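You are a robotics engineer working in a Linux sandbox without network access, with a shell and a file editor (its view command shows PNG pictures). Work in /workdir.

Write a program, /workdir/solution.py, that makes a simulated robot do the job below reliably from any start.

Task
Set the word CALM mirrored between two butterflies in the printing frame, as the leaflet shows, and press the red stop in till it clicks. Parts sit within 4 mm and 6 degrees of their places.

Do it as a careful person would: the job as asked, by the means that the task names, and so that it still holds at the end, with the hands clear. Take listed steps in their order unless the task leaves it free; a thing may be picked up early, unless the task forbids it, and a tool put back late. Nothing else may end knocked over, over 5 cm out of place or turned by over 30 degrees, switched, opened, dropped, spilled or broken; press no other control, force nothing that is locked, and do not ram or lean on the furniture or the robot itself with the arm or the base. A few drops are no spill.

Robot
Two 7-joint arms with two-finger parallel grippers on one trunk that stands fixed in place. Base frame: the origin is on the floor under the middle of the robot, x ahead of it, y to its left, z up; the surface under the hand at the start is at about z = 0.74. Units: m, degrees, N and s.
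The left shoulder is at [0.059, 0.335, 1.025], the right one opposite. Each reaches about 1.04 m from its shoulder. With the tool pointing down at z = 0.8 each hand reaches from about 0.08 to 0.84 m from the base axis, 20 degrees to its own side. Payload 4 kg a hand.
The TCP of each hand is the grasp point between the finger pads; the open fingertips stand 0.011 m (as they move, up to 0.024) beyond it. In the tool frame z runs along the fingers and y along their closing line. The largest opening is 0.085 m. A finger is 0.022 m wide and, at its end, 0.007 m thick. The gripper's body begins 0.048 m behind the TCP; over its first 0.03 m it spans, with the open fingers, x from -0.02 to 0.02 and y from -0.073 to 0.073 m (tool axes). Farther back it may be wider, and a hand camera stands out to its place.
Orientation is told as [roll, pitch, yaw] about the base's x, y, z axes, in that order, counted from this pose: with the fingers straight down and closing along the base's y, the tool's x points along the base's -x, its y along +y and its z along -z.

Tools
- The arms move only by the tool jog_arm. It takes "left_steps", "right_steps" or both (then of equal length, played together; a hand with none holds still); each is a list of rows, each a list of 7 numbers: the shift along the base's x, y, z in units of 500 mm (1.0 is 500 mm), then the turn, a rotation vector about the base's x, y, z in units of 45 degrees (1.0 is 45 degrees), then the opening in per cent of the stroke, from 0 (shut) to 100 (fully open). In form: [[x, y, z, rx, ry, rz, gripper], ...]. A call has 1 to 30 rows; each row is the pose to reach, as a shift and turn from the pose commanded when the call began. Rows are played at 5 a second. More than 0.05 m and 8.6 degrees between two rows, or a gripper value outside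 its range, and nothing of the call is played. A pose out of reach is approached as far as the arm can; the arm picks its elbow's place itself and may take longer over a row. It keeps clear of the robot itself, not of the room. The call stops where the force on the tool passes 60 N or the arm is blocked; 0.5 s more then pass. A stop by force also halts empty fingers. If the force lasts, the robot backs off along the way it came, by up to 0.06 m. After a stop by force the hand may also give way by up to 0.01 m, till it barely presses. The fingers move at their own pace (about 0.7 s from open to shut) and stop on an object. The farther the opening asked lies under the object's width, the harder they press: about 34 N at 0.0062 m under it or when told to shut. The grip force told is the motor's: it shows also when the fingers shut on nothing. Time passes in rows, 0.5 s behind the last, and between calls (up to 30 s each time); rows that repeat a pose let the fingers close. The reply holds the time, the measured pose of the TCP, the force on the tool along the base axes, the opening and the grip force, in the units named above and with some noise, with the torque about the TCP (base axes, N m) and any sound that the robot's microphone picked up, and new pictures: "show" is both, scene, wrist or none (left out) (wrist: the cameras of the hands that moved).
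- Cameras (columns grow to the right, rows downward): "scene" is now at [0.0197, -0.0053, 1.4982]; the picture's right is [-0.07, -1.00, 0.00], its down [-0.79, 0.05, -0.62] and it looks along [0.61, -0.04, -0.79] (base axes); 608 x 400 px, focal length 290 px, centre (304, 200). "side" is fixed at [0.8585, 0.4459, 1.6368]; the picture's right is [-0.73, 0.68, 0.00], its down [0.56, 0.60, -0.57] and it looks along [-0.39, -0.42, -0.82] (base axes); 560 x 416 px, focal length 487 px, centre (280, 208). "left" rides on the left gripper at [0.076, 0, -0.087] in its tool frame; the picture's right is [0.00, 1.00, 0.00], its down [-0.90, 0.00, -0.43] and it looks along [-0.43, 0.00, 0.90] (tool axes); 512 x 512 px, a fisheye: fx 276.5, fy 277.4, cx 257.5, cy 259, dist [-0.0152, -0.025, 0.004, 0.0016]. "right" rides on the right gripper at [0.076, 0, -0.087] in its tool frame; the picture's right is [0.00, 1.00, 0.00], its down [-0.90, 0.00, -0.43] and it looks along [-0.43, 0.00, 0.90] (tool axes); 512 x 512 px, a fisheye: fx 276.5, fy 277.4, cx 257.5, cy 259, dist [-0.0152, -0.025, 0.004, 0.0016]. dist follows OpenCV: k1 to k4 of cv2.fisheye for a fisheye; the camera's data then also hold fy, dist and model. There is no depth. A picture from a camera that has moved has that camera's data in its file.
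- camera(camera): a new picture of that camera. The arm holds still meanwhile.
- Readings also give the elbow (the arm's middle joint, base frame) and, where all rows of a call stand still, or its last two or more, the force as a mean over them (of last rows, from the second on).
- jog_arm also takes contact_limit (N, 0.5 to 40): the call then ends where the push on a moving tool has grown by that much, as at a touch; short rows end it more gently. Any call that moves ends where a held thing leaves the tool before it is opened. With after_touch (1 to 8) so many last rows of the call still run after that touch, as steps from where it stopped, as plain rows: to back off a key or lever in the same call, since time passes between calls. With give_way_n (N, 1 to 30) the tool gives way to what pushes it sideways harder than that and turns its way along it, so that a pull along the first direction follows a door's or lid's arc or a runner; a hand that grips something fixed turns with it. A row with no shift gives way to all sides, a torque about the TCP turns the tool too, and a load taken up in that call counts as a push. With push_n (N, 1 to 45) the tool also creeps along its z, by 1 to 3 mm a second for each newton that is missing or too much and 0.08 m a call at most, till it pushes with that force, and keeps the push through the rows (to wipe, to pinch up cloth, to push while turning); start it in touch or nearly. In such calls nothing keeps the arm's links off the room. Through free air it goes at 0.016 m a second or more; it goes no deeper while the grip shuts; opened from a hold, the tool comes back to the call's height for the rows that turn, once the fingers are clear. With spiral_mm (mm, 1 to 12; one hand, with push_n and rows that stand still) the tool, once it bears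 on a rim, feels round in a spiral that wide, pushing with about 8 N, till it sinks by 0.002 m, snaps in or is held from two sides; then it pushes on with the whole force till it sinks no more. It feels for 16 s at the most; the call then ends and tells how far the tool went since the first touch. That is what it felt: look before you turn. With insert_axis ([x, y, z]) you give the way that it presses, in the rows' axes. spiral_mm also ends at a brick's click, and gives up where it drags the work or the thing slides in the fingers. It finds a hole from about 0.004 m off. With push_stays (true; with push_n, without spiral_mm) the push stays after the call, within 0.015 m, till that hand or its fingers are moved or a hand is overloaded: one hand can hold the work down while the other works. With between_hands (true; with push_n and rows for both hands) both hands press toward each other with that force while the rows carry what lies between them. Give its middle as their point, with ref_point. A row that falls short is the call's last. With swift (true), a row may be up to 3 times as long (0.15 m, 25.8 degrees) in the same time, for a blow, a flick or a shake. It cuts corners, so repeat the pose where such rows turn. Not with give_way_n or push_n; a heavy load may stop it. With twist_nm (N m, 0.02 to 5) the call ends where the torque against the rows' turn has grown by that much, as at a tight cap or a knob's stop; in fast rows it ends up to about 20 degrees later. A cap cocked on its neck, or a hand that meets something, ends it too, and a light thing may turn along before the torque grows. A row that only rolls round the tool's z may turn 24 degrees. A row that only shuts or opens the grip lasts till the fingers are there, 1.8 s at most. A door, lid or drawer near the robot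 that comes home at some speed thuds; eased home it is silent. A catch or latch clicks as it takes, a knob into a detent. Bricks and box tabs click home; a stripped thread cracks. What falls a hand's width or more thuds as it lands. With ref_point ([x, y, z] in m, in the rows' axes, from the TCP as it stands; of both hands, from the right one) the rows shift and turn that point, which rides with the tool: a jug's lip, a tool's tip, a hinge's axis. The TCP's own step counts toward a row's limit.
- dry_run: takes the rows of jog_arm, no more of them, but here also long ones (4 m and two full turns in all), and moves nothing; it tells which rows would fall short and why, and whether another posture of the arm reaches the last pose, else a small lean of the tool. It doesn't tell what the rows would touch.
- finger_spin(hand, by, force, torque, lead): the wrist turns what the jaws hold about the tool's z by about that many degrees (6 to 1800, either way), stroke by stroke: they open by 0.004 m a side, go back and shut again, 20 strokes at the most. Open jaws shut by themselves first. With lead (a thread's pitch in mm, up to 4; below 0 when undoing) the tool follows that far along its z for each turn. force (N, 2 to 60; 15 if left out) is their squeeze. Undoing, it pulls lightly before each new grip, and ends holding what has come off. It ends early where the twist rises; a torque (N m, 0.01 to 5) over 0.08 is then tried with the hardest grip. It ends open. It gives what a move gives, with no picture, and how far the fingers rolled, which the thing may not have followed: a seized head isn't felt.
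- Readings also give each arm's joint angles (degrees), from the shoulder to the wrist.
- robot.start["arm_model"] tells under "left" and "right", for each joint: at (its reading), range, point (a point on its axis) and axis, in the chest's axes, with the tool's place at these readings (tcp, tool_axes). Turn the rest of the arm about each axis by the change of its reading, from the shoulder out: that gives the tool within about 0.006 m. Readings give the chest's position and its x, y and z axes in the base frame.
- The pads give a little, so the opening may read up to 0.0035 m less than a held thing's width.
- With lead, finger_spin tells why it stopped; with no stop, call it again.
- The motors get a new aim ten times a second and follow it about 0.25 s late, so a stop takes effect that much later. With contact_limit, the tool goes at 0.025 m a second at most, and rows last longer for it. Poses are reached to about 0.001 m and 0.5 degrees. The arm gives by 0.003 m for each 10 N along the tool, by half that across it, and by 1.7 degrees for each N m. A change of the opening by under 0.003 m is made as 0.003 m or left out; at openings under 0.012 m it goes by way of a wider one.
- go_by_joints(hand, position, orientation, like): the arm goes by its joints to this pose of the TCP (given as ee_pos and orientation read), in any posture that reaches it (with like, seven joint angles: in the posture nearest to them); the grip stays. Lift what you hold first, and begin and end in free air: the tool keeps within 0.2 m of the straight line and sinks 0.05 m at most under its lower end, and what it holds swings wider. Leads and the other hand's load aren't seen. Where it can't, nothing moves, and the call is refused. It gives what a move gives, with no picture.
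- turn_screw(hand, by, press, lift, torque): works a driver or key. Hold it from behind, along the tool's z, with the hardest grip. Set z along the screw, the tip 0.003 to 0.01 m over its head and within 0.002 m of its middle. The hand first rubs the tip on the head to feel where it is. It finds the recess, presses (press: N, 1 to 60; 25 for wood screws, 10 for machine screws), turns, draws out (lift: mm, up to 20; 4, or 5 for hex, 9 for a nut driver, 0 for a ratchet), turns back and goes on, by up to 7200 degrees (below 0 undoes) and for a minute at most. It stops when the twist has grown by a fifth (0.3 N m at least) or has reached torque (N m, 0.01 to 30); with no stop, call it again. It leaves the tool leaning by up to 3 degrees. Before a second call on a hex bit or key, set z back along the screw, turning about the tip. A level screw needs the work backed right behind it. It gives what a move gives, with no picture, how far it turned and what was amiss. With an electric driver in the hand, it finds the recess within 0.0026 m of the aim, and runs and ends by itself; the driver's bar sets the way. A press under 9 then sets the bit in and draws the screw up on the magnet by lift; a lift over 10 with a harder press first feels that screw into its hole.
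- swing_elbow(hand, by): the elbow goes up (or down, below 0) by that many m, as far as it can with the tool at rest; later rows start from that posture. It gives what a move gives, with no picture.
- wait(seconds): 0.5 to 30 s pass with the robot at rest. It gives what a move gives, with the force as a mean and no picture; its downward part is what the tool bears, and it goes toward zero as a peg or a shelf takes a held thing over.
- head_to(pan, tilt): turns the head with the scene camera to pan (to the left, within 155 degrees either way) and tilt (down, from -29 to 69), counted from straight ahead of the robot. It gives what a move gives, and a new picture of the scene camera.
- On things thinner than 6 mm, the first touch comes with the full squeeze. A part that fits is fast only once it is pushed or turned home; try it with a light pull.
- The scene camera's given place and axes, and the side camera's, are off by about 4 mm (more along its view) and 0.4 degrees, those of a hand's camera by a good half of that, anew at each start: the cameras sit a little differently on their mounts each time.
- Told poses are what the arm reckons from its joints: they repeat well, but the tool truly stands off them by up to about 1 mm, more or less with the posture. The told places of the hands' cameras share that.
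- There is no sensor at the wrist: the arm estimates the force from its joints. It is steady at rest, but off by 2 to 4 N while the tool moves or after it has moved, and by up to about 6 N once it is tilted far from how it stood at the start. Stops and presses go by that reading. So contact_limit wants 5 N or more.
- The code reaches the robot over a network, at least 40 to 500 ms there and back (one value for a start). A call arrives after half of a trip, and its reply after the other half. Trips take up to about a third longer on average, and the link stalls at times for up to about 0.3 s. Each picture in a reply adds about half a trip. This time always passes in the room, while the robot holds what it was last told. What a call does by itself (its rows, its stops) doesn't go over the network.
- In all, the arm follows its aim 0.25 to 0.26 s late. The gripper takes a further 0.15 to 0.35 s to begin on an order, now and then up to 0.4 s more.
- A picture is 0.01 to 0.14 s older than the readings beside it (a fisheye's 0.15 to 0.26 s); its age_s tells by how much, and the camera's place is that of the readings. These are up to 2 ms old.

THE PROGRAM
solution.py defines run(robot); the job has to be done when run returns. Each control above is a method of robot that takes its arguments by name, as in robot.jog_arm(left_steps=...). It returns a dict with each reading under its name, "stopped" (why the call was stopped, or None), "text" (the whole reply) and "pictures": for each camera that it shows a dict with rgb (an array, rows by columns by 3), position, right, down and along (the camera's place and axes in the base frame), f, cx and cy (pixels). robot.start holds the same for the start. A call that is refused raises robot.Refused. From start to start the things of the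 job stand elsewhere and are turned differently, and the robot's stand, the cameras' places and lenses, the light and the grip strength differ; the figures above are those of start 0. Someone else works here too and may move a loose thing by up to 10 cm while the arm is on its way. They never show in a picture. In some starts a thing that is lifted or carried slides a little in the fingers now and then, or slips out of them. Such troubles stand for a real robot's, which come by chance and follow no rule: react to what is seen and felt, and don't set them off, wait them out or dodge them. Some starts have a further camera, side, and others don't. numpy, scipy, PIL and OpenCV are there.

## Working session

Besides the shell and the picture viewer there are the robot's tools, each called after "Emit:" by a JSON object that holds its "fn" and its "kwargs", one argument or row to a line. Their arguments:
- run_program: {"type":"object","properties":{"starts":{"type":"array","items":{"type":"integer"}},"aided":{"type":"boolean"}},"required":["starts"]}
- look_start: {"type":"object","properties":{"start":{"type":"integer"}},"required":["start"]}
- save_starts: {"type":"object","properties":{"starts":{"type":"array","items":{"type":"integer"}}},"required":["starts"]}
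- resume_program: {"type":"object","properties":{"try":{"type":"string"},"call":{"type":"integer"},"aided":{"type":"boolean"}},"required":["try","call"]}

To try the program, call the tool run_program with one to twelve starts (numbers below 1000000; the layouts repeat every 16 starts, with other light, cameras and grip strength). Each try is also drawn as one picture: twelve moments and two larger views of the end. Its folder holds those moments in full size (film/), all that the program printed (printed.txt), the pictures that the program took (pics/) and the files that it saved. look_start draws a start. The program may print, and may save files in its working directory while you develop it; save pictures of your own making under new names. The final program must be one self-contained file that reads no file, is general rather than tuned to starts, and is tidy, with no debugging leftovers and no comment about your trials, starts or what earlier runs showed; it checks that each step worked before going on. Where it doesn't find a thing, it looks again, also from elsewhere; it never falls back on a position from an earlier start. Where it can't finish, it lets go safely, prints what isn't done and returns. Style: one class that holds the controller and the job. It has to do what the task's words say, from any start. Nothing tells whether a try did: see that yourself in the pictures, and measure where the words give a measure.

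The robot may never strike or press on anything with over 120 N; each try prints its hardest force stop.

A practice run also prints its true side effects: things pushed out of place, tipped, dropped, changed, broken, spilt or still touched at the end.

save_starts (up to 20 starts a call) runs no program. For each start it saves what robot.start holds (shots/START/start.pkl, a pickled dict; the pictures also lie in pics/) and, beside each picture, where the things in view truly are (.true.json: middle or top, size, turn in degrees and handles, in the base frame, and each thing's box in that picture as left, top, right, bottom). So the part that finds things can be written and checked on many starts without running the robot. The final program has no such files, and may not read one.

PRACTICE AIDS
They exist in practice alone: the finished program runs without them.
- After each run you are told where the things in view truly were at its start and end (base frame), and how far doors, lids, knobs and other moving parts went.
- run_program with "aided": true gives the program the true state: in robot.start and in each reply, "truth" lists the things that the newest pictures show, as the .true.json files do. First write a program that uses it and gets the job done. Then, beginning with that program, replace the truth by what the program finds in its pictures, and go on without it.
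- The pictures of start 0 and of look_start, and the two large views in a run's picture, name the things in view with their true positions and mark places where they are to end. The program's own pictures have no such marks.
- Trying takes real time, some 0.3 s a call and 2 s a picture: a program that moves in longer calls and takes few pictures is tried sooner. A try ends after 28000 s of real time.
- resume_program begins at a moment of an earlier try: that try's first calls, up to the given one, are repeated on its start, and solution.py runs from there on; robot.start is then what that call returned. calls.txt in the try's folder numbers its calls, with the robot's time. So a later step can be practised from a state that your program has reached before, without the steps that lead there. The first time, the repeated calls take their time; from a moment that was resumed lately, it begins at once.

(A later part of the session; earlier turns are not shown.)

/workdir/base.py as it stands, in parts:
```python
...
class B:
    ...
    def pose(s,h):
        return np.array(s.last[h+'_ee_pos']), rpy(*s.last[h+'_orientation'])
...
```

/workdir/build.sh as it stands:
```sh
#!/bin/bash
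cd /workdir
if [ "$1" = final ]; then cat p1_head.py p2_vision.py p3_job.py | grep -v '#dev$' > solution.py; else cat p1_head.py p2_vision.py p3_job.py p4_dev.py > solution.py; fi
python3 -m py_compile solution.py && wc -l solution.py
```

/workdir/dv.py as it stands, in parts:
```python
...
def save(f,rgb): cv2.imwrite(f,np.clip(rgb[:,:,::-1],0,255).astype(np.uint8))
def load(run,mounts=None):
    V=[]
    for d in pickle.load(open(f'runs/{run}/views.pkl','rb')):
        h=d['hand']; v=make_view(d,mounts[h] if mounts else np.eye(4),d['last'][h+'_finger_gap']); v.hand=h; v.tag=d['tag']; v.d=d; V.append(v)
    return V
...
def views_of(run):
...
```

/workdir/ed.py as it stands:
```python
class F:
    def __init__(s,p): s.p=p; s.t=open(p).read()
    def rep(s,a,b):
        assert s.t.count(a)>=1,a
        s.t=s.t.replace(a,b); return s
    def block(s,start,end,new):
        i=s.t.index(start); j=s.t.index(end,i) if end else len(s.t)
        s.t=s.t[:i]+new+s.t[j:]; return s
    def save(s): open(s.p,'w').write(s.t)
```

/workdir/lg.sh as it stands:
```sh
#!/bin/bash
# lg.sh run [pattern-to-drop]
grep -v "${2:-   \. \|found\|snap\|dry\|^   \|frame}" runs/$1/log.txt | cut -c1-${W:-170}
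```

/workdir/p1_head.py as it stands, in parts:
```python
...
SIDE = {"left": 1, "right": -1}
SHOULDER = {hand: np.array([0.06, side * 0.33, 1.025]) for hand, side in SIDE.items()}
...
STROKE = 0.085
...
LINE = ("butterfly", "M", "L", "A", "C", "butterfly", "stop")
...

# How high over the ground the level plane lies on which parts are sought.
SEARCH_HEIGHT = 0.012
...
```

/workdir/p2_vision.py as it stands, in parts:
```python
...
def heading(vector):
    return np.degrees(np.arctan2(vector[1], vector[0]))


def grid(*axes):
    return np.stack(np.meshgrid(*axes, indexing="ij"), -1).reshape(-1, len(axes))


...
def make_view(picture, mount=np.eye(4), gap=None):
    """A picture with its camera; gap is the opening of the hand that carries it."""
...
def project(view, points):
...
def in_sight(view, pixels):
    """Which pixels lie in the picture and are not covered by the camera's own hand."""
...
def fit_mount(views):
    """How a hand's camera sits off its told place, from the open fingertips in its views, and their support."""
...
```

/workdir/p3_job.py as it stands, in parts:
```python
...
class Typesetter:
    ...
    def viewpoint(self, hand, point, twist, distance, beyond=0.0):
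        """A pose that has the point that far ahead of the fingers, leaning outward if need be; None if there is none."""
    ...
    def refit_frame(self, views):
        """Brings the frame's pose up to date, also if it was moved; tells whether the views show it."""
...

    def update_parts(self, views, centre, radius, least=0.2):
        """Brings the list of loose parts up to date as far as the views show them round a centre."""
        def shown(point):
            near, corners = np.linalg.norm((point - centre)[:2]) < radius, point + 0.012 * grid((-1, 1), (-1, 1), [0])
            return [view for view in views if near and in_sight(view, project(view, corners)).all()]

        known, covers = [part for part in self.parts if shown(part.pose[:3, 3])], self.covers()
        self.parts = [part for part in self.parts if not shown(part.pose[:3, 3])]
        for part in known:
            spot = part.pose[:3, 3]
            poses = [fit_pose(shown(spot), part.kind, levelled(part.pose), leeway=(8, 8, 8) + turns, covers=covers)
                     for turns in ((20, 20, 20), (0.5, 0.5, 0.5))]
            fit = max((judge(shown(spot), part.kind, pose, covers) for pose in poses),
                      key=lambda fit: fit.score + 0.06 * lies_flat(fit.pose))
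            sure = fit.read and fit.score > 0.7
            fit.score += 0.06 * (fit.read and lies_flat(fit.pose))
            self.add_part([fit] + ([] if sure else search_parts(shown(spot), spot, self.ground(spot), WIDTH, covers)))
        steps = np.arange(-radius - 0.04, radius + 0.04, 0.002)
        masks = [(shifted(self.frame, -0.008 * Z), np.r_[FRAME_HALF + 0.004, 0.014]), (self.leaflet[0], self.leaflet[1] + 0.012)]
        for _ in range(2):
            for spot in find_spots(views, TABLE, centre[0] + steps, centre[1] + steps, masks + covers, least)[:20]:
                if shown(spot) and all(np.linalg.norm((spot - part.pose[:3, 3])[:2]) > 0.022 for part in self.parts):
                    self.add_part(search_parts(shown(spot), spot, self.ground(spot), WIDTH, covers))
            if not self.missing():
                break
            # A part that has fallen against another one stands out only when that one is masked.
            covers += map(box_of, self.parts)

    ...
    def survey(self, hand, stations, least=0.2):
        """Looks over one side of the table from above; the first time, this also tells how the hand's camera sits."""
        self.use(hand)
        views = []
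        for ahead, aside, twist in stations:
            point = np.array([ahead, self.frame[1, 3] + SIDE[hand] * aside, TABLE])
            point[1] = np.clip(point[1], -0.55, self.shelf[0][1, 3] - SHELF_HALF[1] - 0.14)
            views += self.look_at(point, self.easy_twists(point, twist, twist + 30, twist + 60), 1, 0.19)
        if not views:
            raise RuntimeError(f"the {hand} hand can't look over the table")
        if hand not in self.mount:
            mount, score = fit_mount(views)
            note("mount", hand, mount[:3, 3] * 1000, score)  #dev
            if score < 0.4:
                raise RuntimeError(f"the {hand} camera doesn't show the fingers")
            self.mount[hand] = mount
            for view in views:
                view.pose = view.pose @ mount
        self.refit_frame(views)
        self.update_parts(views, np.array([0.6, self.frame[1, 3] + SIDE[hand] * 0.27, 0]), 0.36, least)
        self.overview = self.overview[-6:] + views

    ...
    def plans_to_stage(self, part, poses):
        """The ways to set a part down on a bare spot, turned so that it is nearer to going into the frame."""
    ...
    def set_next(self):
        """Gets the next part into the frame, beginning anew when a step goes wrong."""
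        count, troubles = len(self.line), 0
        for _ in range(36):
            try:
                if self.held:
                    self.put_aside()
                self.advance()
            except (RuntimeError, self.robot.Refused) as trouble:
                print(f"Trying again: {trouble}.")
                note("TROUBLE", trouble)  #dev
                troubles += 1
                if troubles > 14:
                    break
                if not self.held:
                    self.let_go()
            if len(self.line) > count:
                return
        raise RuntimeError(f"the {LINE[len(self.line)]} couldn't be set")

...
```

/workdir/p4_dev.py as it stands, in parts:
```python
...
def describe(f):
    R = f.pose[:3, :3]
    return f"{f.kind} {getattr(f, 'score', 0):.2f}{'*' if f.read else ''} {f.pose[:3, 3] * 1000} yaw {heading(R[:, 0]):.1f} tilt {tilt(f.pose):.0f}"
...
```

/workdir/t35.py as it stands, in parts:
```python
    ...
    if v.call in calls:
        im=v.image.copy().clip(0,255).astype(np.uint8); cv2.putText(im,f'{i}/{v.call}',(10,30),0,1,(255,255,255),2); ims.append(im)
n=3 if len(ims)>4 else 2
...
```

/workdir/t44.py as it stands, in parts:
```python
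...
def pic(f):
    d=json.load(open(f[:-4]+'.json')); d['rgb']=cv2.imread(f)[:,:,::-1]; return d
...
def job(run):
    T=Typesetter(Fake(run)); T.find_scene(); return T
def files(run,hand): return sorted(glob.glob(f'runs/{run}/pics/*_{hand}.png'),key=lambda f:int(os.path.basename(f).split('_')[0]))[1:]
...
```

Emit:
{"fn": "run_program", "kwargs": {
  "starts": [295,296,297,298,299,300,301,302,304,305,306,308],
  "aided": false
}}

```text
start 295: the program ran to its end; ended at 938 s after 457 calls; force stops 0; side effects: none; picture: runs/043_start295/film.png
truly, at the start (base frame, m): printing frame middle [0.601, -0.011, 0.75], turned -72.0 degrees; butterfly ornament middle [0.601, 0.379, 0.758], turned 32.0 degrees; letter m block middle [0.657, 0.208, 0.758], turned -109.0 degrees; letter l block middle [0.543, -0.337, 0.758], turned -60.0 degrees; letter a block middle [0.473, 0.2, 0.754], turned 6.0 degrees; letter c block middle [0.64, -0.224, 0.758], turned 111.0 degrees; butterfly ornament middle [0.504, -0.414, 0.756], turned 116.0 degrees; end stop middle [0.605, -0.44, 0.754], turned -92.0 degrees; type board middle [0.591, 0.281, 0.743], turned -86.0 degrees; letter e block middle [0.639, 0.305, 0.758], turned -91.0 degrees; sorts board middle [0.617, -0.335, 0.743], turned -86.0 degrees; wood type leaflet middle [0.847, 0.05, 0.873], turned -85.0 degrees; letter p block middle [0.674, -0.356, 0.758], turned -82.0 degrees
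truly, at the end (base frame, m): printing frame middle [0.601, -0.011, 0.75], turned -72.0 degrees; butterfly ornament middle [0.577, 0.063, 0.762], turned -72.0 degrees; letter m block middle [0.587, 0.032, 0.762], turned -72.0 degrees; letter l block middle [0.595, 0.008, 0.762], turned -72.0 degrees; letter a block middle [0.602, -0.015, 0.762], turned -72.0 degrees; letter c block middle [0.61, -0.039, 0.762], turned -72.0 degrees; butterfly ornament middle [0.619, -0.067, 0.762], turned -72.0 degrees; end stop middle [0.628, -0.092, 0.762], turned 108.0 degrees; type board middle [0.591, 0.281, 0.743], turned -86.0 degrees; sorts board middle [0.617, -0.335, 0.743], turned -86.0 degrees; letter e block middle [0.639, 0.305, 0.758], turned -91.0 degrees; letter p block middle [0.674, -0.356, 0.758], turned -82.0 degrees
Trying again: the butterfly slipped out of the fingers.
Trying again: the M slipped out of the fingers.
Trying again: the M slipped out of the fingers.
Trying again: the M slipped out of the fingers.
Trying again: the L slipped out of the fingers.
The line is set and the stop has clicked.
time [937.5, 457] cpu 136 MB 225

start 296: the program ran to its end; ended at 1370 s after 620 calls; force stops 0; side effects: none; picture: runs/043_start296/film.png
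truly, at the start (base frame, m): printing frame middle [0.655, -0.08, 0.75], turned -136.0 degrees; butterfly ornament middle [0.679, 0.166, 0.758], turned -156.0 degrees; letter m block middle [0.574, 0.39, 0.757], turned 45.0 degrees; letter l block middle [0.523, -0.379, 0.755], turned 34.0 degrees; letter a block middle [0.638, 0.395, 0.755], turned 99.0 degrees; letter c block middle [0.544, -0.308, 0.758], turned 107.0 degrees; butterfly ornament middle [0.717, -0.312, 0.758], turned 170.0 degrees; end stop middle [0.633, -0.41, 0.754], turned 22.0 degrees; sorts board middle [0.644, -0.331, 0.743], turned -91.0 degrees; letter p block middle [0.699, -0.357, 0.758], turned -87.0 degrees; wood type leaflet middle [0.877, 0.052, 0.873], turned -89.0 degrees; type board middle [0.629, 0.272, 0.743], turned -94.0 degrees; letter e block middle [0.68, 0.288, 0.758], turned -99.0 degrees
truly, at the end (base frame, m): printing frame middle [0.655, -0.079, 0.75], turned -136.0 degrees; butterfly ornament middle [0.71, -0.025, 0.762], turned -136.0 degrees; letter m block middle [0.687, -0.048, 0.762], turned -136.0 degrees; letter l block middle [0.669, -0.066, 0.762], turned -136.0 degrees; letter a block middle [0.652, -0.082, 0.762], turned -136.0 degrees; letter c block middle [0.634, -0.1, 0.762], turned -136.0 degrees; butterfly ornament middle [0.613, -0.121, 0.762], turned -136.0 degrees; end stop middle [0.594, -0.139, 0.762], turned 45.0 degrees; type board middle [0.629, 0.272, 0.743], turned -94.0 degrees; sorts board middle [0.644, -0.331, 0.743], turned -91.0 degrees; letter e block middle [0.68, 0.288, 0.758], turned -99.0 degrees; letter p block middle [0.699, -0.355, 0.758], turned -89.0 degrees
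Trying again: the A slipped out of the fingers.
Trying again: the butterfly slipped out of the fingers.
Trying again: the butterfly slipped out of the fingers.
Trying again: the stop slipped out of the fingers.
Trying again: the stop slipped out of the fingers.
The line is set and the stop has clicked.
time [1369.7, 620] cpu 140 MB 218

start 297: the program ran to its end; ended at 4261 s after 1515 calls; force stops 0; side effects: none; picture: runs/043_start297/film.png
truly, at the start (base frame, m): printing frame middle [0.645, 0.01, 0.75], turned 116.0 degrees; butterfly ornament middle [0.562, 0.22, 0.758], turned 108.0 degrees; letter m block middle [0.758, 0.166, 0.752], turned 25.0 degrees; letter l block middle [0.546, -0.358, 0.758], turned -87.0 degrees; letter a block middle [0.658, 0.389, 0.758], turned -135.0 degrees; letter c block middle [0.677, -0.274, 0.758], turned 11.0 degrees; butterfly ornament middle [0.616, -0.297, 0.758], turned 57.0 degrees; end stop middle [0.589, -0.406, 0.757], turned -79.0 degrees; sorts board middle [0.622, -0.318, 0.743], turned -79.0 degrees; letter p block middle [0.681, -0.332, 0.758], turned -75.0 degrees; type board middle [0.636, 0.292, 0.743], turned -90.0 degrees; letter e block middle [0.686, 0.311, 0.758], turned -95.0 degrees
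truly, at the end (base frame, m): printing frame middle [0.645, 0.01, 0.75], turned 116.0 degrees; butterfly ornament middle [0.679, -0.059, 0.762], turned 116.0 degrees; letter m block middle [0.665, -0.03, 0.762], turned 116.0 degrees; letter l block middle [0.653, -0.007, 0.762], turned 116.0 degrees; letter a block middle [0.644, 0.014, 0.762], turned 116.0 degrees; letter c block middle [0.633, 0.037, 0.762], turned 116.0 degrees; butterfly ornament middle [0.288, -0.03, 0.755], turned 52.0 degrees; end stop middle [0.589, -0.406, 0.757], turned -79.0 degrees; sorts board middle [0.622, -0.318, 0.743], turned -79.0 degrees; type board middle [0.636, 0.292, 0.743], turned -90.0 degrees; letter p block middle [0.681, -0.332, 0.758], turned -75.0 degrees; letter e block middle [0.686, 0.311, 0.758], turned -95.0 degrees
Trying again: the butterfly slipped out of the fingers.
Trying again: the L slipped out of the fingers.
Trying again: the L slipped out of the fingers.
Trying again: the C slipped out of the fingers.
Trying again: the butterfly slipped out of the fingers.
Trying again: the butterfly wasn't found.
Trying again: the butterfly wasn't found.
Trying again: the butterfly wasn't found.
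Trying again: the butterfly wasn't found.
Trying again: the butterfly wasn't found.
Trying again: the butterfly wasn't found.
Trying again: the butterfly wasn't found.
Trying again: the butterfly wasn't found.
Trying again: the butterfly wasn't found.
Trying again: the butterfly wasn't found.
Trying again: the butterfly wasn't found.
Trying again: the butterfly wasn't found.
Trying again: the butterfly wasn't found.
Trying again: the butterfly wasn't found.
Not done: the butterfly couldn't be set. Not known to be set: butterfly, stop.
time [4260.9, 1515] cpu 1751 MB 239

start 298: the program ran to its end; ended at 1912 s after 796 calls; force stops 0; side effects: none; picture: runs/043_start298/film.png
truly, at the start (base frame, m): printing frame middle [0.585, -0.086, 0.75], turned 56.0 degrees; butterfly ornament middle [0.685, 0.246, 0.758], turned -90.0 degrees; letter m block middle [0.558, 0.209, 0.758], turned 87.0 degrees; letter l block middle [0.618, -0.47, 0.758], turned -43.0 degrees; letter a block middle [0.468, 0.295, 0.756], turned -170.0 degrees; letter c block middle [0.625, -0.282, 0.758], turned 173.0 degrees; butterfly ornament middle [0.568, -0.271, 0.758], turned -60.0 degrees; end stop middle [0.486, -0.466, 0.754], turned -97.0 degrees; sorts board middle [0.574, -0.368, 0.743], turned -96.0 degrees; letter p block middle [0.626, -0.399, 0.758], turned -92.0 degrees; type board middle [0.587, 0.24, 0.743], turned -88.0 degrees; letter e block middle [0.636, 0.261, 0.758], turned -93.0 degrees
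truly, at the end (base frame, m): printing frame middle [0.586, -0.086, 0.75], turned 56.0 degrees; butterfly ornament middle [0.619, -0.037, 0.762], turned 56.0 degrees; letter m block middle [0.561, -0.123, 0.762], turned 56.0 degrees; letter l block middle [0.575, -0.102, 0.762], turned 56.0 degrees; letter a block middle [0.588, -0.082, 0.762], turned 56.0 degrees; letter c block middle [0.602, -0.061, 0.762], turned 56.0 degrees; butterfly ornament middle [0.542, -0.15, 0.762], turned 56.0 degrees; end stop middle [0.634, -0.015, 0.762], turned -125.0 degrees; sorts board middle [0.574, -0.368, 0.743], turned -96.0 degrees; letter p block middle [0.626, -0.399, 0.758], turned -92.0 degrees; type board middle [0.587, 0.24, 0.743], turned -88.0 degrees; letter e block middle [0.637, 0.261, 0.758], turned -93.0 degrees
Trying again: the butterfly isn't where it was.
Trying again: the M slipped out of the fingers.
Trying again: the M slipped out of the fingers.
Trying again: the L slipped out of the fingers.
Trying again: the stop slipped out of the fingers.
Trying again: the stop doesn't click this way up.
Trying again: the stop slipped out of the fingers.
Trying again: the stop doesn't click this way up.
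The line is set and the stop has clicked.
time [1911.4, 796] cpu 215 MB 239

start 299: the program ran to its end; ended at 958 s after 499 calls; force stops 0; side effects: none; picture: runs/043_start299/film.png
truly, at the start (base frame, m): printing frame middle [0.604, 0.007, 0.75], turned 68.0 degrees; butterfly ornament middle [0.63, 0.266, 0.758], turned -88.0 degrees; letter m block middle [0.699, 0.191, 0.756], turned -25.0 degrees; letter l block middle [0.669, -0.407, 0.756], turned -141.0 degrees; letter a block middle [0.496, 0.23, 0.758], turned -159.0 degrees; letter c block middle [0.559, -0.368, 0.758], turned 7.0 degrees; butterfly ornament middle [0.587, -0.265, 0.758], turned -47.0 degrees; end stop middle [0.512, -0.406, 0.754], turned -136.0 degrees; type board middle [0.573, 0.285, 0.743], turned -86.0 degrees; letter e block middle [0.621, 0.308, 0.758], turned -91.0 degrees; sorts board middle [0.561, -0.36, 0.743], turned -119.0 degrees; letter p block middle [0.597, -0.408, 0.758], turned -115.0 degrees; wood type leaflet middle [0.866, -0.005, 0.873], turned -84.0 degrees
truly, at the end (base frame, m): printing frame middle [0.604, 0.006, 0.75], turned 68.0 degrees; butterfly ornament middle [0.626, 0.061, 0.762], turned 68.0 degrees; letter m block middle [0.587, -0.035, 0.762], turned 68.0 degrees; letter l block middle [0.597, -0.011, 0.762], turned 68.0 degrees; letter a block middle [0.605, 0.011, 0.762], turned 68.0 degrees; letter c block middle [0.615, 0.034, 0.762], turned 68.0 degrees; butterfly ornament middle [0.575, -0.065, 0.762], turned 68.0 degrees; end stop middle [0.636, 0.086, 0.762], turned 68.0 degrees; sorts board middle [0.561, -0.36, 0.743], turned -119.0 degrees; type board middle [0.573, 0.285, 0.743],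 turned -86.0 degrees; letter p block middle [0.597, -0.408, 0.758], turned -115.0 degrees; letter e block middle [0.621, 0.308, 0.758], turned -91.0 degrees
Trying again: the butterfly slipped out of the fingers.
Trying again: the L slipped out of the fingers.
Trying again: the butterfly slipped out of the fingers.
Trying again: the fingers didn't close on the stop.
Trying again: the stop slipped out of the fingers.
The line is set and the stop has clicked.
time [958.4, 499] cpu 125 MB 227

start 300: the program ran to its end; ended at 1476 s after 680 calls; force stops 0; side effects: none; picture: runs/043_start300/film.png
truly, at the start (base frame, m): printing frame middle [0.615, -0.192, 0.75], turned -143.0 degrees; butterfly ornament middle [0.678, 0.221, 0.758], turned 92.0 degrees; letter m block middle [0.63, 0.097, 0.758], turned -176.0 degrees; letter l block middle [0.676, -0.367, 0.758], turned 141.0 degrees; letter a block middle [0.614, 0.041, 0.758], turned -5.0 degrees; letter c block middle [0.527, -0.499, 0.752], turned 173.0 degrees; butterfly ornament middle [0.544, -0.392, 0.755], turned -161.0 degrees; end stop middle [0.625, -0.566, 0.752], turned -107.0 degrees; sorts board middle [0.664, -0.446, 0.743], turned -92.0 degrees; letter p block middle [0.718, -0.472, 0.758], turned -88.0 degrees; type board middle [0.63, 0.134, 0.743], turned -90.0 degrees; letter e block middle [0.681, 0.154, 0.758], turned -95.0 degrees; wood type leaflet middle [0.902, -0.139, 0.873], turned -90.0 degrees
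truly, at the end (base frame, m): printing frame middle [0.616, -0.191, 0.75], turned -143.0 degrees; butterfly ornament middle [0.568, -0.226, 0.762], turned -143.0 degrees; letter m block middle [0.651, -0.164, 0.762], turned -143.0 degrees; letter l block middle [0.631, -0.18, 0.762], turned -143.0 degrees; letter a block middle [0.612, -0.193, 0.762], turned -143.0 degrees; letter c block middle [0.592, -0.209, 0.762], turned -143.0 degrees; butterfly ornament middle [0.678, -0.145, 0.762], turned -143.0 degrees; end stop middle [0.547, -0.242, 0.762], turned -143.0 degrees; sorts board middle [0.664, -0.446, 0.743], turned -92.0 degrees; type board middle [0.63, 0.134, 0.743], turned -90.0 degrees; letter p block middle [0.718, -0.472, 0.758], turned -88.0 degrees; letter e block middle [0.681, 0.154, 0.758], turned -95.0 degrees
Trying again: the butterfly slipped out of the fingers.
Trying again: the fingers didn't close on the M.
Trying again: the M slipped out of the fingers.
Trying again: the M slipped out of the fingers.
Trying again: the M slipped out of the fingers.
Trying again: the L slipped out of the fingers.
The line is set and the stop has clicked.
time [1475.7, 680] cpu 265 MB 231

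start 301: the program ran to its end; ended at 1505 s after 759 calls; force stops 0; side effects: none; picture: runs/043_start301/film.png
truly, at the start (base frame, m): printing frame middle [0.609, -0.038, 0.75], turned -111.0 degrees; butterfly ornament middle [0.676, 0.178, 0.758], turned -114.0 degrees; letter m block middle [0.624, 0.26, 0.758], turned 53.0 degrees; letter l block middle [0.551, -0.339, 0.758], turned -7.0 degrees; letter a block middle [0.614, 0.352, 0.758], turned 100.0 degrees; letter c block middle [0.641, -0.355, 0.758], turned -68.0 degrees; butterfly ornament middle [0.545, -0.218, 0.758], turned 104.0 degrees; end stop middle [0.605, -0.432, 0.751], turned -116.0 degrees; type board middle [0.641, 0.271, 0.743], turned -85.0 degrees; letter e block middle [0.689, 0.295, 0.758], turned -90.0 degrees; sorts board middle [0.64, -0.308, 0.743], turned -91.0 degrees; letter p block middle [0.694, -0.335, 0.758], turned -87.0 degrees
truly, at the end (base frame, m): printing frame middle [0.609, -0.038, 0.75], turned -111.0 degrees; butterfly ornament middle [0.588, -0.093, 0.762], turned -111.0 degrees; letter m block middle [0.625, 0.004, 0.762], turned -111.0 degrees; letter l block middle [0.616, -0.02, 0.762], turned -111.0 degrees; letter a block middle [0.608, -0.042, 0.762], turned -111.0 degrees; letter c block middle [0.599, -0.066, 0.762], turned -111.0 degrees; butterfly ornament middle [0.636, 0.034, 0.762], turned -111.0 degrees; end stop middle [0.579, -0.119, 0.762], turned 69.0 degrees; sorts board middle [0.64, -0.308, 0.743], turned -91.0 degrees; type board middle [0.641, 0.271, 0.743], turned -85.0 degrees; letter p block middle [0.694, -0.335, 0.758], turned -87.0 degrees; letter e block middle [0.689, 0.295, 0.758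], turned -90.0 degrees
Trying again: the butterfly slipped out of the fingers.
Trying again: the L slipped out of the fingers.
Trying again: the L slipped out of the fingers.
Trying again: the L slipped out of the fingers.
Trying again: the A slipped out of the fingers.
The line is set and the stop has clicked.
time [1504.6, 759] cpu 237 MB 232

start 302: the program ran to its end; ended at 1564 s after 723 calls; force stops 0; side effects: none; picture: runs/043_start302/film.png
truly, at the start (base frame, m): printing frame middle [0.63, -0.07, 0.75], turned -86.0 degrees; butterfly ornament middle [0.609, 0.137, 0.758], turned -160.0 degrees; letter m block middle [0.52, 0.14, 0.758], turned 81.0 degrees; letter l block middle [0.634, -0.338, 0.758], turned 17.0 degrees; letter a block middle [0.59, 0.312, 0.758], turned -49.0 degrees; letter c block middle [0.579, -0.228, 0.752], turned 82.0 degrees; butterfly ornament middle [0.524, -0.358, 0.758], turned 36.0 degrees; end stop middle [0.57, -0.486, 0.751], turned -89.0 degrees; type board middle [0.582, 0.236, 0.743], turned -97.0 degrees; letter e block middle [0.634, 0.249, 0.758], turned -102.0 degrees; sorts board middle [0.575, -0.362, 0.743], turned -89.0 degrees; letter p block middle [0.63, -0.387, 0.758], turned -85.0 degrees; wood type leaflet middle [0.842, -0.126, 0.873], turned -89.0 degrees
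truly, at the end (base frame, m): printing frame middle [0.63, -0.07, 0.75], turned -86.0 degrees; butterfly ornament middle [0.625, 0.007, 0.762], turned -86.0 degrees; letter m block middle [0.627, -0.025, 0.762], turned -86.0 degrees; letter l block middle [0.629, -0.051, 0.762], turned -86.0 degrees; letter a block middle [0.631, -0.074, 0.762], turned -86.0 degrees; letter c block middle [0.633, -0.099, 0.762], turned -86.0 degrees; butterfly ornament middle [0.634, -0.128, 0.762], turned -86.0 degrees; end stop middle [0.636, -0.155, 0.762], turned 94.0 degrees; sorts board middle [0.575, -0.362, 0.743], turned -89.0 degrees; type board middle [0.582, 0.236, 0.743], turned -97.0 degrees; letter p block middle [0.63, -0.387, 0.758], turned -85.0 degrees; letter e block middle [0.634, 0.249, 0.758], turned -102.0 degrees
Trying again: the butterfly slipped out of the fingers.
Trying again: the butterfly slipped out of the fingers.
Trying again: the A slipped out of the fingers.
Trying again: the butterfly slipped out of the fingers.
Trying again: the stop doesn't click this way up.
Trying again: the stop slipped out of the fingers.
The line is set and the stop has clicked.
time [1563.7, 723] cpu 192 MB 234

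start 304: the program ran to its end; ended at 1482 s after 733 calls; force stops 0; side effects: none; picture: runs/043_start304/film.png
truly, at the start (base frame, m): printing frame middle [0.607, -0.094, 0.75], turned 155.0 degrees; butterfly ornament middle [0.694, 0.245, 0.757], turned -172.0 degrees; letter m block middle [0.507, 0.182, 0.758], turned 4.0 degrees; letter l block middle [0.556, -0.239, 0.758], turned -32.0 degrees; letter a block middle [0.551, 0.386, 0.757], turned 3.0 degrees; letter c block middle [0.485, -0.283, 0.758], turned -1.0 degrees; butterfly ornament middle [0.602, -0.432, 0.758], turned -114.0 degrees; end stop middle [0.531, -0.431, 0.754], turned 57.0 degrees; type board middle [0.581, 0.267, 0.743], turned -96.0 degrees; letter e block middle [0.633, 0.281, 0.758], turned -101.0 degrees; sorts board middle [0.589, -0.339, 0.743], turned -93.0 degrees; letter p block middle [0.642, -0.368, 0.758], turned -89.0 degrees; wood type leaflet middle [0.876, -0.065, 0.873], turned -87.0 degrees
truly, at the end (base frame, m): printing frame middle [0.608, -0.094, 0.75], turned 155.0 degrees; butterfly ornament middle [0.555, -0.069, 0.762], turned 155.0 degrees; letter m block middle [0.648, -0.113, 0.762], turned 155.0 degrees; letter l block middle [0.625, -0.102, 0.762], turned 155.0 degrees; letter a block middle [0.604, -0.092, 0.762], turned 155.0 degrees; letter c block middle [0.581, -0.081, 0.762], turned 155.0 degrees; butterfly ornament middle [0.678, -0.127, 0.762], turned 155.0 degrees; end stop middle [0.53, -0.057, 0.762], turned -25.0 degrees; sorts board middle [0.589, -0.339, 0.743], turned -93.0 degrees; type board middle [0.581, 0.267, 0.743], turned -96.0 degrees; letter p block middle [0.642, -0.368, 0.758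], turned -89.0 degrees; letter e block middle [0.633, 0.281, 0.758], turned -101.0 degrees
Trying again: the L slipped out of the fingers.
Trying again: the L slipped out of the fingers.
Trying again: the L slipped out of the fingers.
Trying again: the L slipped out of the fingers.
Trying again: the L slipped out of the fingers.
Trying again: the L isn't where it was.
Trying again: the A slipped out of the fingers.
Trying again: the stop doesn't click this way up.
The line is set and the stop has clicked.
time [1481.7, 733] cpu 222 MB 227

start 305: the program ran to its end; ended at 1586 s after 695 calls; force stops 0; side effects: none; picture: runs/043_start305/film.png
truly, at the start (base frame, m): printing frame middle [0.674, -0.058, 0.75], turned 131.0 degrees; butterfly ornament middle [0.755, 0.246, 0.752], turned 83.0 degrees; letter m block middle [0.599, 0.344, 0.752], turned 155.0 degrees; letter l block middle [0.573, -0.399, 0.758], turned 117.0 degrees; letter a block middle [0.522, 0.247, 0.758], turned 100.0 degrees; letter c block middle [0.748, -0.367, 0.756], turned 136.0 degrees; butterfly ornament middle [0.523, -0.453, 0.756], turned 79.0 degrees; end stop middle [0.652, -0.47, 0.754], turned -97.0 degrees; type board middle [0.613, 0.2, 0.743], turned -95.0 degrees; letter e block middle [0.665, 0.216, 0.758], turned -100.0 degrees; sorts board middle [0.631, -0.354, 0.743], turned -101.0 degrees; letter p block middle [0.68, -0.389, 0.758], turned -97.0 degrees
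truly, at the end (base frame, m): printing frame middle [0.674, -0.058, 0.75], turned 131.0 degrees; butterfly ornament middle [0.725, -0.116, 0.762], turned 131.0 degrees; letter m block middle [0.704, -0.092, 0.762], turned 131.0 degrees; letter l block middle [0.687, -0.072, 0.762], turned 131.0 degrees; letter a block middle [0.671, -0.055, 0.762], turned 131.0 degrees; letter c block middle [0.654, -0.036, 0.762], turned 131.0 degrees; butterfly ornament middle [0.635, -0.014, 0.762], turned 131.0 degrees; end stop middle [0.617, 0.006, 0.762], turned -48.0 degrees; sorts board middle [0.63, -0.354, 0.743], turned -101.0 degrees; type board middle [0.613, 0.2, 0.743], turned -95.0 degrees; letter p block middle [0.68, -0.389, 0.758], turned -97.0 degrees; letter e block middle [0.665, 0.216, 0.758], turned -100.0 degrees
Trying again: the butterfly isn't where it was.
Trying again: the A slipped out of the fingers.
Trying again: the A slipped out of the fingers.
Trying again: the A slipped out of the fingers.
Trying again: the stop doesn't click this way up.
Trying again: the stop slipped out of the fingers.
Trying again: the stop doesn't click this way up.
Trying again: the stop slipped out of the fingers.
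The line is set and the stop has clicked.
time [1585.3, 695] cpu 180 MB 231

start 306: the program ran to its end; ended at 1027 s after 529 calls; force stops 0; side effects: none; picture: runs/043_start306/film.png
truly, at the start (base frame, m): printing frame middle [0.602, -0.124, 0.75], turned -10.0 degrees; butterfly ornament middle [0.603, 0.159, 0.758], turned -146.0 degrees; letter m block middle [0.635, 0.253, 0.758], turned -118.0 degrees; letter l block middle [0.477, -0.446, 0.758], turned 100.0 degrees; letter a block middle [0.495, 0.137, 0.758], turned -99.0 degrees; letter c block middle [0.5, -0.33, 0.758], turned 46.0 degrees; butterfly ornament middle [0.712, -0.365, 0.752], turned 87.0 degrees; end stop middle [0.548, -0.489, 0.754], turned -69.0 degrees; sorts board middle [0.569, -0.428, 0.743], turned -94.0 degrees; letter p block middle [0.622, -0.457, 0.758], turned -90.0 degrees; type board middle [0.575, 0.202, 0.743], turned -116.0 degrees; letter e block middle [0.628, 0.199, 0.758], turned -121.0 degrees; wood type leaflet middle [0.861, -0.169, 0.873], turned -85.0 degrees
truly, at the end (base frame, m): printing frame middle [0.601, -0.124, 0.75], turned -10.0 degrees; butterfly ornament middle [0.525, -0.111, 0.762], turned -10.0 degrees; letter m block middle [0.557, -0.116, 0.762], turned -10.0 degrees; letter l block middle [0.582, -0.121, 0.762], turned -10.0 degrees; letter a block middle [0.606, -0.125, 0.762], turned -10.0 degrees; letter c block middle [0.631, -0.129, 0.762], turned -10.0 degrees; butterfly ornament middle [0.659, -0.134, 0.762], turned -10.0 degrees; end stop middle [0.686, -0.139, 0.762], turned 170.0 degrees; sorts board middle [0.569, -0.428, 0.743], turned -94.0 degrees; letter p block middle [0.622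, -0.457, 0.758], turned -90.0 degrees; type board middle [0.575, 0.202, 0.743], turned -116.0 degrees; letter e block middle [0.628, 0.199, 0.758], turned -121.0 degrees
Trying again: the M slipped out of the fingers.
Trying again: the L slipped out of the fingers.
Trying again: the A slipped out of the fingers.
Trying again: the A slipped out of the fingers.
Trying again: the A slipped out of the fingers.
Trying again: the stop doesn't click this way up.
The line is set and the stop has clicked.
time [1027.0, 529] cpu 100 MB 221

start 308: the program ran to its end; ended at 628 s after 352 calls; force stops 0; side effects: none; picture: runs/043_start308/film.png
truly, at the start (base frame, m): printing frame middle [0.636, 0.018, 0.75], turned -171.0 degrees; butterfly ornament middle [0.796, 0.196, 0.756], turned -97.0 degrees; letter m block middle [0.657, 0.4, 0.758], turned -139.0 degrees; letter l block middle [0.731, -0.371, 0.758], turned -59.0 degrees; letter a block middle [0.58, 0.318, 0.756], turned -100.0 degrees; letter c block middle [0.573, -0.221, 0.755], turned 126.0 degrees; butterfly ornament middle [0.678, -0.379, 0.758], turned 91.0 degrees; end stop middle [0.622, -0.347, 0.754], turned -121.0 degrees; sorts board middle [0.692, -0.272, 0.743], turned -92.0 degrees; letter p block middle [0.746, -0.299, 0.758], turned -88.0 degrees; type board middle [0.695, 0.296, 0.743], turned -100.0 degrees; letter e block middle [0.748, 0.307, 0.758], turned -105.0 degrees
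truly, at the end (base frame, m): printing frame middle [0.637, 0.018, 0.75], turned -171.0 degrees; butterfly ornament middle [0.714, 0.029, 0.762], turned -171.0 degrees; letter m block middle [0.681, 0.025, 0.762], turned -171.0 degrees; letter l block middle [0.656, 0.021, 0.762], turned -171.0 degrees; letter a block middle [0.633, 0.017, 0.762], turned -171.0 degrees; letter c block middle [0.608, 0.014, 0.762], turned -171.0 degrees; butterfly ornament middle [0.579, 0.009, 0.762], turned -171.0 degrees; end stop middle [0.552, 0.005, 0.762], turned 9.0 degrees; type board middle [0.695, 0.296, 0.743], turned -100.0 degrees; sorts board middle [0.692, -0.272, 0.743], turned -92.0 degrees; letter p block middle [0.746, -0.299, 0.758], turned -88.0 degrees; letter e block middle [0.748, 0.307, 0.758], turned -105.0 degrees
Trying again: the A slipped out of the fingers.
The line is set and the stop has clicked.
time [627.7, 352] cpu 77 MB 221
```

```bash
cd /workdir && W=170 ./lg.sh 043_start297 | grep -A14 "INJECTED DROP butterfly" | tail -18; python3 - <<'E'
from dv import *
V=views_of('043_start297'); p=np.array([0.288,-0.03,0.755]); ims=[]
last=max(i for i,v in enumerate(V) if v.held)
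for i,v in list(enumerate(V))[last+1:last+50]:
    u=project(v,p)
    if in_sight(v,u) and len(ims)<6:
        im=v.image.copy().astype(np.uint8); cv2.circle(im,tuple(u.round().astype(int)),25,(0,255,0),1); cv2.putText(im,f'{i}/{v.call}',(10,30),0,1,(255,255,255),2); ims.append(im)
save('v/a.png',np.vstack([np.hstack(ims[:3]),np.hstack(ims[3:6])]))
E
```

```text
[84 175s] entry [ 3.74  0.25 12.11]
[85 177s] lowered [3.34 0.07 1.71]
--
[378 719s] INJECTED DROP butterfly [416.4  12.5 828.8]
[379 721s] TROUBLE the butterfly slipped out of the fingers
[381 724s] ===== butterfly 724.200
[385 732s] inspected None None
[389 743s] inspected None (array([-0.03, -0.01, -0.02]), array([0.02, 0.05, 0.01]), np.float64(11.30994129180908))
[406 800s]    joints right [-68.  32. -92. 109.  33.  75. 146.] None
[418 843s]    joints left [-68.  32. -92. 109.  33.  75. 146.] None
[430 882s]    joints right [-68.  32. -92. 109.  33.  75. 146.] None
[442 924s]    joints left [-69.  28. -89. 109.  29.  73. 151.] None
[454 954s] inspected None (array([ 0.02,  0.01, -0.02]), array([0.02, 0.05, 0.01]), np.float64(9.462403297424316))
[456 963s]    joints right [-68.  32. -92. 109.  33.  75. 146.] None
[466 1006s] ===== butterfly 1006.500
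[485 1069s] inspected None (array([ 0.03, -0.  , -0.02]), array([0.03, 0.04, 0.01]), np.float64(12.094734191894533))
[487 1080s]    joints left [-68.  32. -92. 108.  33.  76. 146.] None
[501 1125s] inspected None (array([-0.01,  0.02, -0.02]), array([0.04, 0.03, 0.01]), np.float64(26.565061569213864))
```

View /workdir/v/a.png

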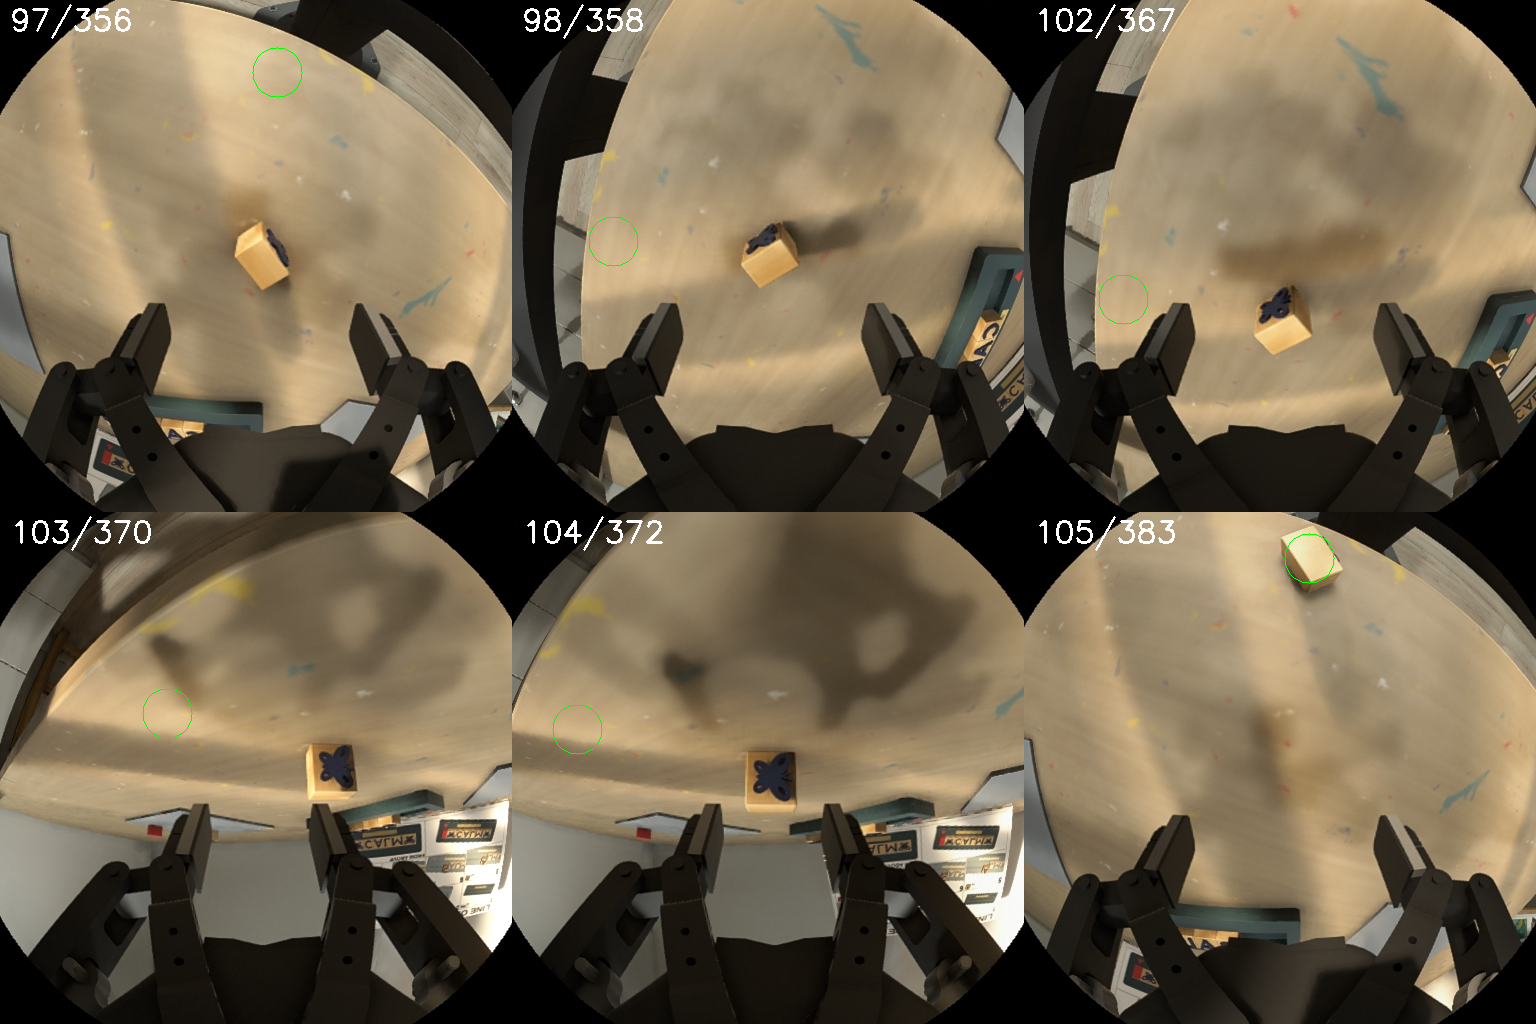

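```bash
cd /workdir && python3 - <<'E'
from ed import F
f=F('p3_job.py')
f.rep('''    def update_parts(self, views, centre, radius, least=0.2):
        """Brings the list of loose parts up to date as far as the views show them round a centre."""
        def shown(point):
            near, corners = np.linalg.norm((point - centre)[:2]) < radius, point + 0.012 * grid((-1, 1), (-1, 1), [0])
''','''    def update_parts(self, views, centre, half, least=0.2):
        """Brings the list of loose parts up to date as far as the views show them in a square round a centre."""
        def shown(point):
            near, corners = np.abs(point - centre)[:2].max() < half, point + 0.012 * grid((-1, 1), (-1, 1), [0])
''').rep("steps = np.arange(-radius - 0.04, radius + 0.04, 0.002)","steps = np.arange(-half - 0.04, half + 0.04, 0.002)")
f.rep("np.array([0.6, self.frame[1, 3] + SIDE[hand] * 0.27, 0]), 0.36, least)","np.array([0.58, self.frame[1, 3] + SIDE[hand] * 0.27, 0]), 0.34, least)")
f.rep('''        count, troubles = len(self.line), 0
''','''        count, troubles, deadline = len(self.line), 0, self.reading["time"] + PATIENCE
''').rep("                if troubles > 14:\n",'''                if troubles > 14 or self.reading["time"] > deadline:\n''')
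f.save()
F('p1_head.py').rep('''# How high over the ground the level''','''# How many seconds of vain tries one part is worth.
PATIENCE = 1500
# How high over the ground the level''').save()
E
./build.sh; cat > t46.py <<'E'
from t44 import *
from multiprocessing import Pool
def loadv(run,n=None):
    fh=open(f'runs/{run}/views.pkl','rb'); D=[]
    while fh.peek(1) and (n is None or len(D)<n):
        d=pickle.load(fh); D+=d if isinstance(d,list) else [d]
    return D[:n]
def mk(d,mount=np.eye(4)):
    v=Record(**d['view']); v.image=v.image.astype(np.float32); v.pose=v.pose@mount; return v
def one(run):
    cv2.setNumThreads(1)
    T=job(run); out=[]; t=time.process_time()
    for hand in ('right','left'):
        fs=files(run,hand)[:4]
        m,s=fit_mount([make_view(pic(f),np.eye(4),STROKE) for f in fs]); V=[make_view(pic(f),m,STROKE) for f in fs]
        T.refit_frame(V); T.update_parts(V,np.array([0.58, T.frame[1, 3] + SIDE[hand] * 0.27, 0]),0.34)
    print(run,round(time.process_time()-t),len(T.parts),sum(p.read for p in T.parts),[describe(p) for p in T.parts if not p.read],flush=True)
if __name__=='__main__':
    runs=[os.path.basename(r) for p in sys.argv[1:] for r in sorted(glob.glob(f'runs/{p}*'))]
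    with Pool(2) as P: P.map(one,runs,1)
E
OMP_NUM_THREADS=1 OPENBLAS_NUM_THREADS=1 timeout 570 python3 t46.py 041 043; for r in runs/041* runs/043*; do echo -n "$(grep -A14 'parts $' $r/log.txt | grep -c '^   [a-zA-Z]* 0\.') "; done
```

```text
1613 solution.py
041_start274 22 9 9 []
041_start273 25 9 9 []
041_start275 23 9 9 []
041_start276 25 9 9 []
041_start277 20 9 9 []
041_start278 20 10 9 ['butterfly 0.46 [623.96 408.58 757.41] yaw 177.7 tilt 90']
041_start279 22 9 9 []
041_start280 21 9 9 []
041_start281 25 9 9 []
041_start282 23 9 9 []
041_start284 23 9 8 ['C 0.70 [ 528.11 -496.68  752.04] yaw -92.1 tilt 90']
041_start283 25 9 9 []
043_start296 20 9 9 []
043_start295 26 9 9 []
043_start297 25 9 9 []
043_start298 29 9 9 []
043_start299 30 9 9 []
043_start300 26 9 8 ['C 0.69 [ 528.7  -498.33  751.93] yaw -75.7 tilt 90']
043_start301 22 9 9 []
043_start302 23 9 8 ['E 0.54 [ 577.65 -228.32  752.12] yaw -130.0 tilt 90']
043_start304 23 9 9 []
043_start305 26 9 9 []
043_start306 22 9 9 []
043_start308 22 9 9 []
9 9 9 9 9 10 9 9 9 9 9 9 9 9 9 9 9 10 9 9 10 9 9 9 
```

```bash
cd /workdir && cat > t47.py <<'E'
from t46 import *
run='043_start297'; T=job(run); D=loadv(run,140); T.line=list(LINE[:5]); T.frame=D[110]['frame']
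groups=[]
for i,d in enumerate(D):
    if 393<d['call']<470:
        if groups and groups[-1][0]==d['hand']: groups[-1][1].append(i)
        else: groups.append((d['hand'],[i]))
found=None
for hand,ix in groups:
    V=[mk(D[i]) for i in ix if np.linalg.norm(D[i]['view']['tool'][2,3])>0.9]
    if len(V)<2: continue
    T.parts=[]; T.update_parts(V,np.array([0.58, T.frame[1, 3] + SIDE[hand] * 0.27, 0]),0.34,0.14)
    print(hand,ix,len(V),[describe(p) for p in T.parts],flush=True)
    for p in T.parts:
        if p.pose[0,3]<0.32: found=p; T.overview=V
if found:
    T.parts=[found]
    for h in SIDE: print(h,[T.viewpoint(h,found.pose[:3,3],t,0.08) is not None for t in heading(found.pose[:3,3]-SHOULDER[h])+SIDE[h]*np.array([20,110,200,65,155,245])])
    P=T.plans_to_stage(found,[found.pose]); print(len(P),[(p.hand,round(p.cost,1)) for p in P[:6]])
E
timeout 500 python3 t47.py
```

```text
right [111, 112, 113, 114, 115] 4 ['P 0.82* [ 682.18 -330.77  757.42] yaw -74.5 tilt 0', 'stop 0.83* [ 589.95 -404.87  757.76] yaw 102.5 tilt 0', 'butterfly 0.65 [292.29 -29.1  756.68] yaw 51.6 tilt 90', 'L 0.50 [816.87  60.23 761.35] yaw 0.8 tilt 180']
left [116, 117, 118, 119] 4 ['E 0.80* [687.   311.09 756.61] yaw -95.4 tilt 0', 'L 0.51 [815.59 -22.79 759.15] yaw 0.5 tilt 0', 'L 0.51 [817.46  58.55 759.21] yaw 176.5 tilt 180']
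right [120, 121, 122, 123, 124] 5 ['P 0.82* [ 681.82 -331.26  758.13] yaw -74.8 tilt 0', 'stop 0.79* [ 589.64 -405.38  757.96] yaw 101.2 tilt 0', 'butterfly 0.63 [288.45 -29.67 753.31] yaw -127.5 tilt 90']
left [125, 126, 127, 128, 129] 5 ['A 0.49 [220.37  -4.61 758.04] yaw 109.1 tilt 90', 'E 0.79* [686.58 310.38 757.48] yaw -96.0 tilt 0', 'butterfly 0.69 [288.85 -31.06 754.88] yaw -128.3 tilt 90']
right [130, 131, 132, 133, 134, 135] 4 ['stop 0.77* [ 588.9  -406.59  756.02] yaw 101.6 tilt 0', 'P 0.86* [ 681.63 -331.54  756.22] yaw -74.6 tilt 0', 'butterfly 0.48 [812.7  -49.86 758.96] yaw -88.3 tilt 0']
left [136, 137, 138, 139] 4 ['E 0.78* [686.06 310.9  757.4 ] yaw -95.6 tilt 0']
left [True, True, True, True, True, True]
right [True, True, True, True, True, True]
64 [('left', np.float64(1.2)), ('right', np.float64(1.3)), ('right', np.float64(1.3)), ('right', np.float64(1.4)), ('right', np.float64(1.6)), ('left', np.float64(1.7))]
```

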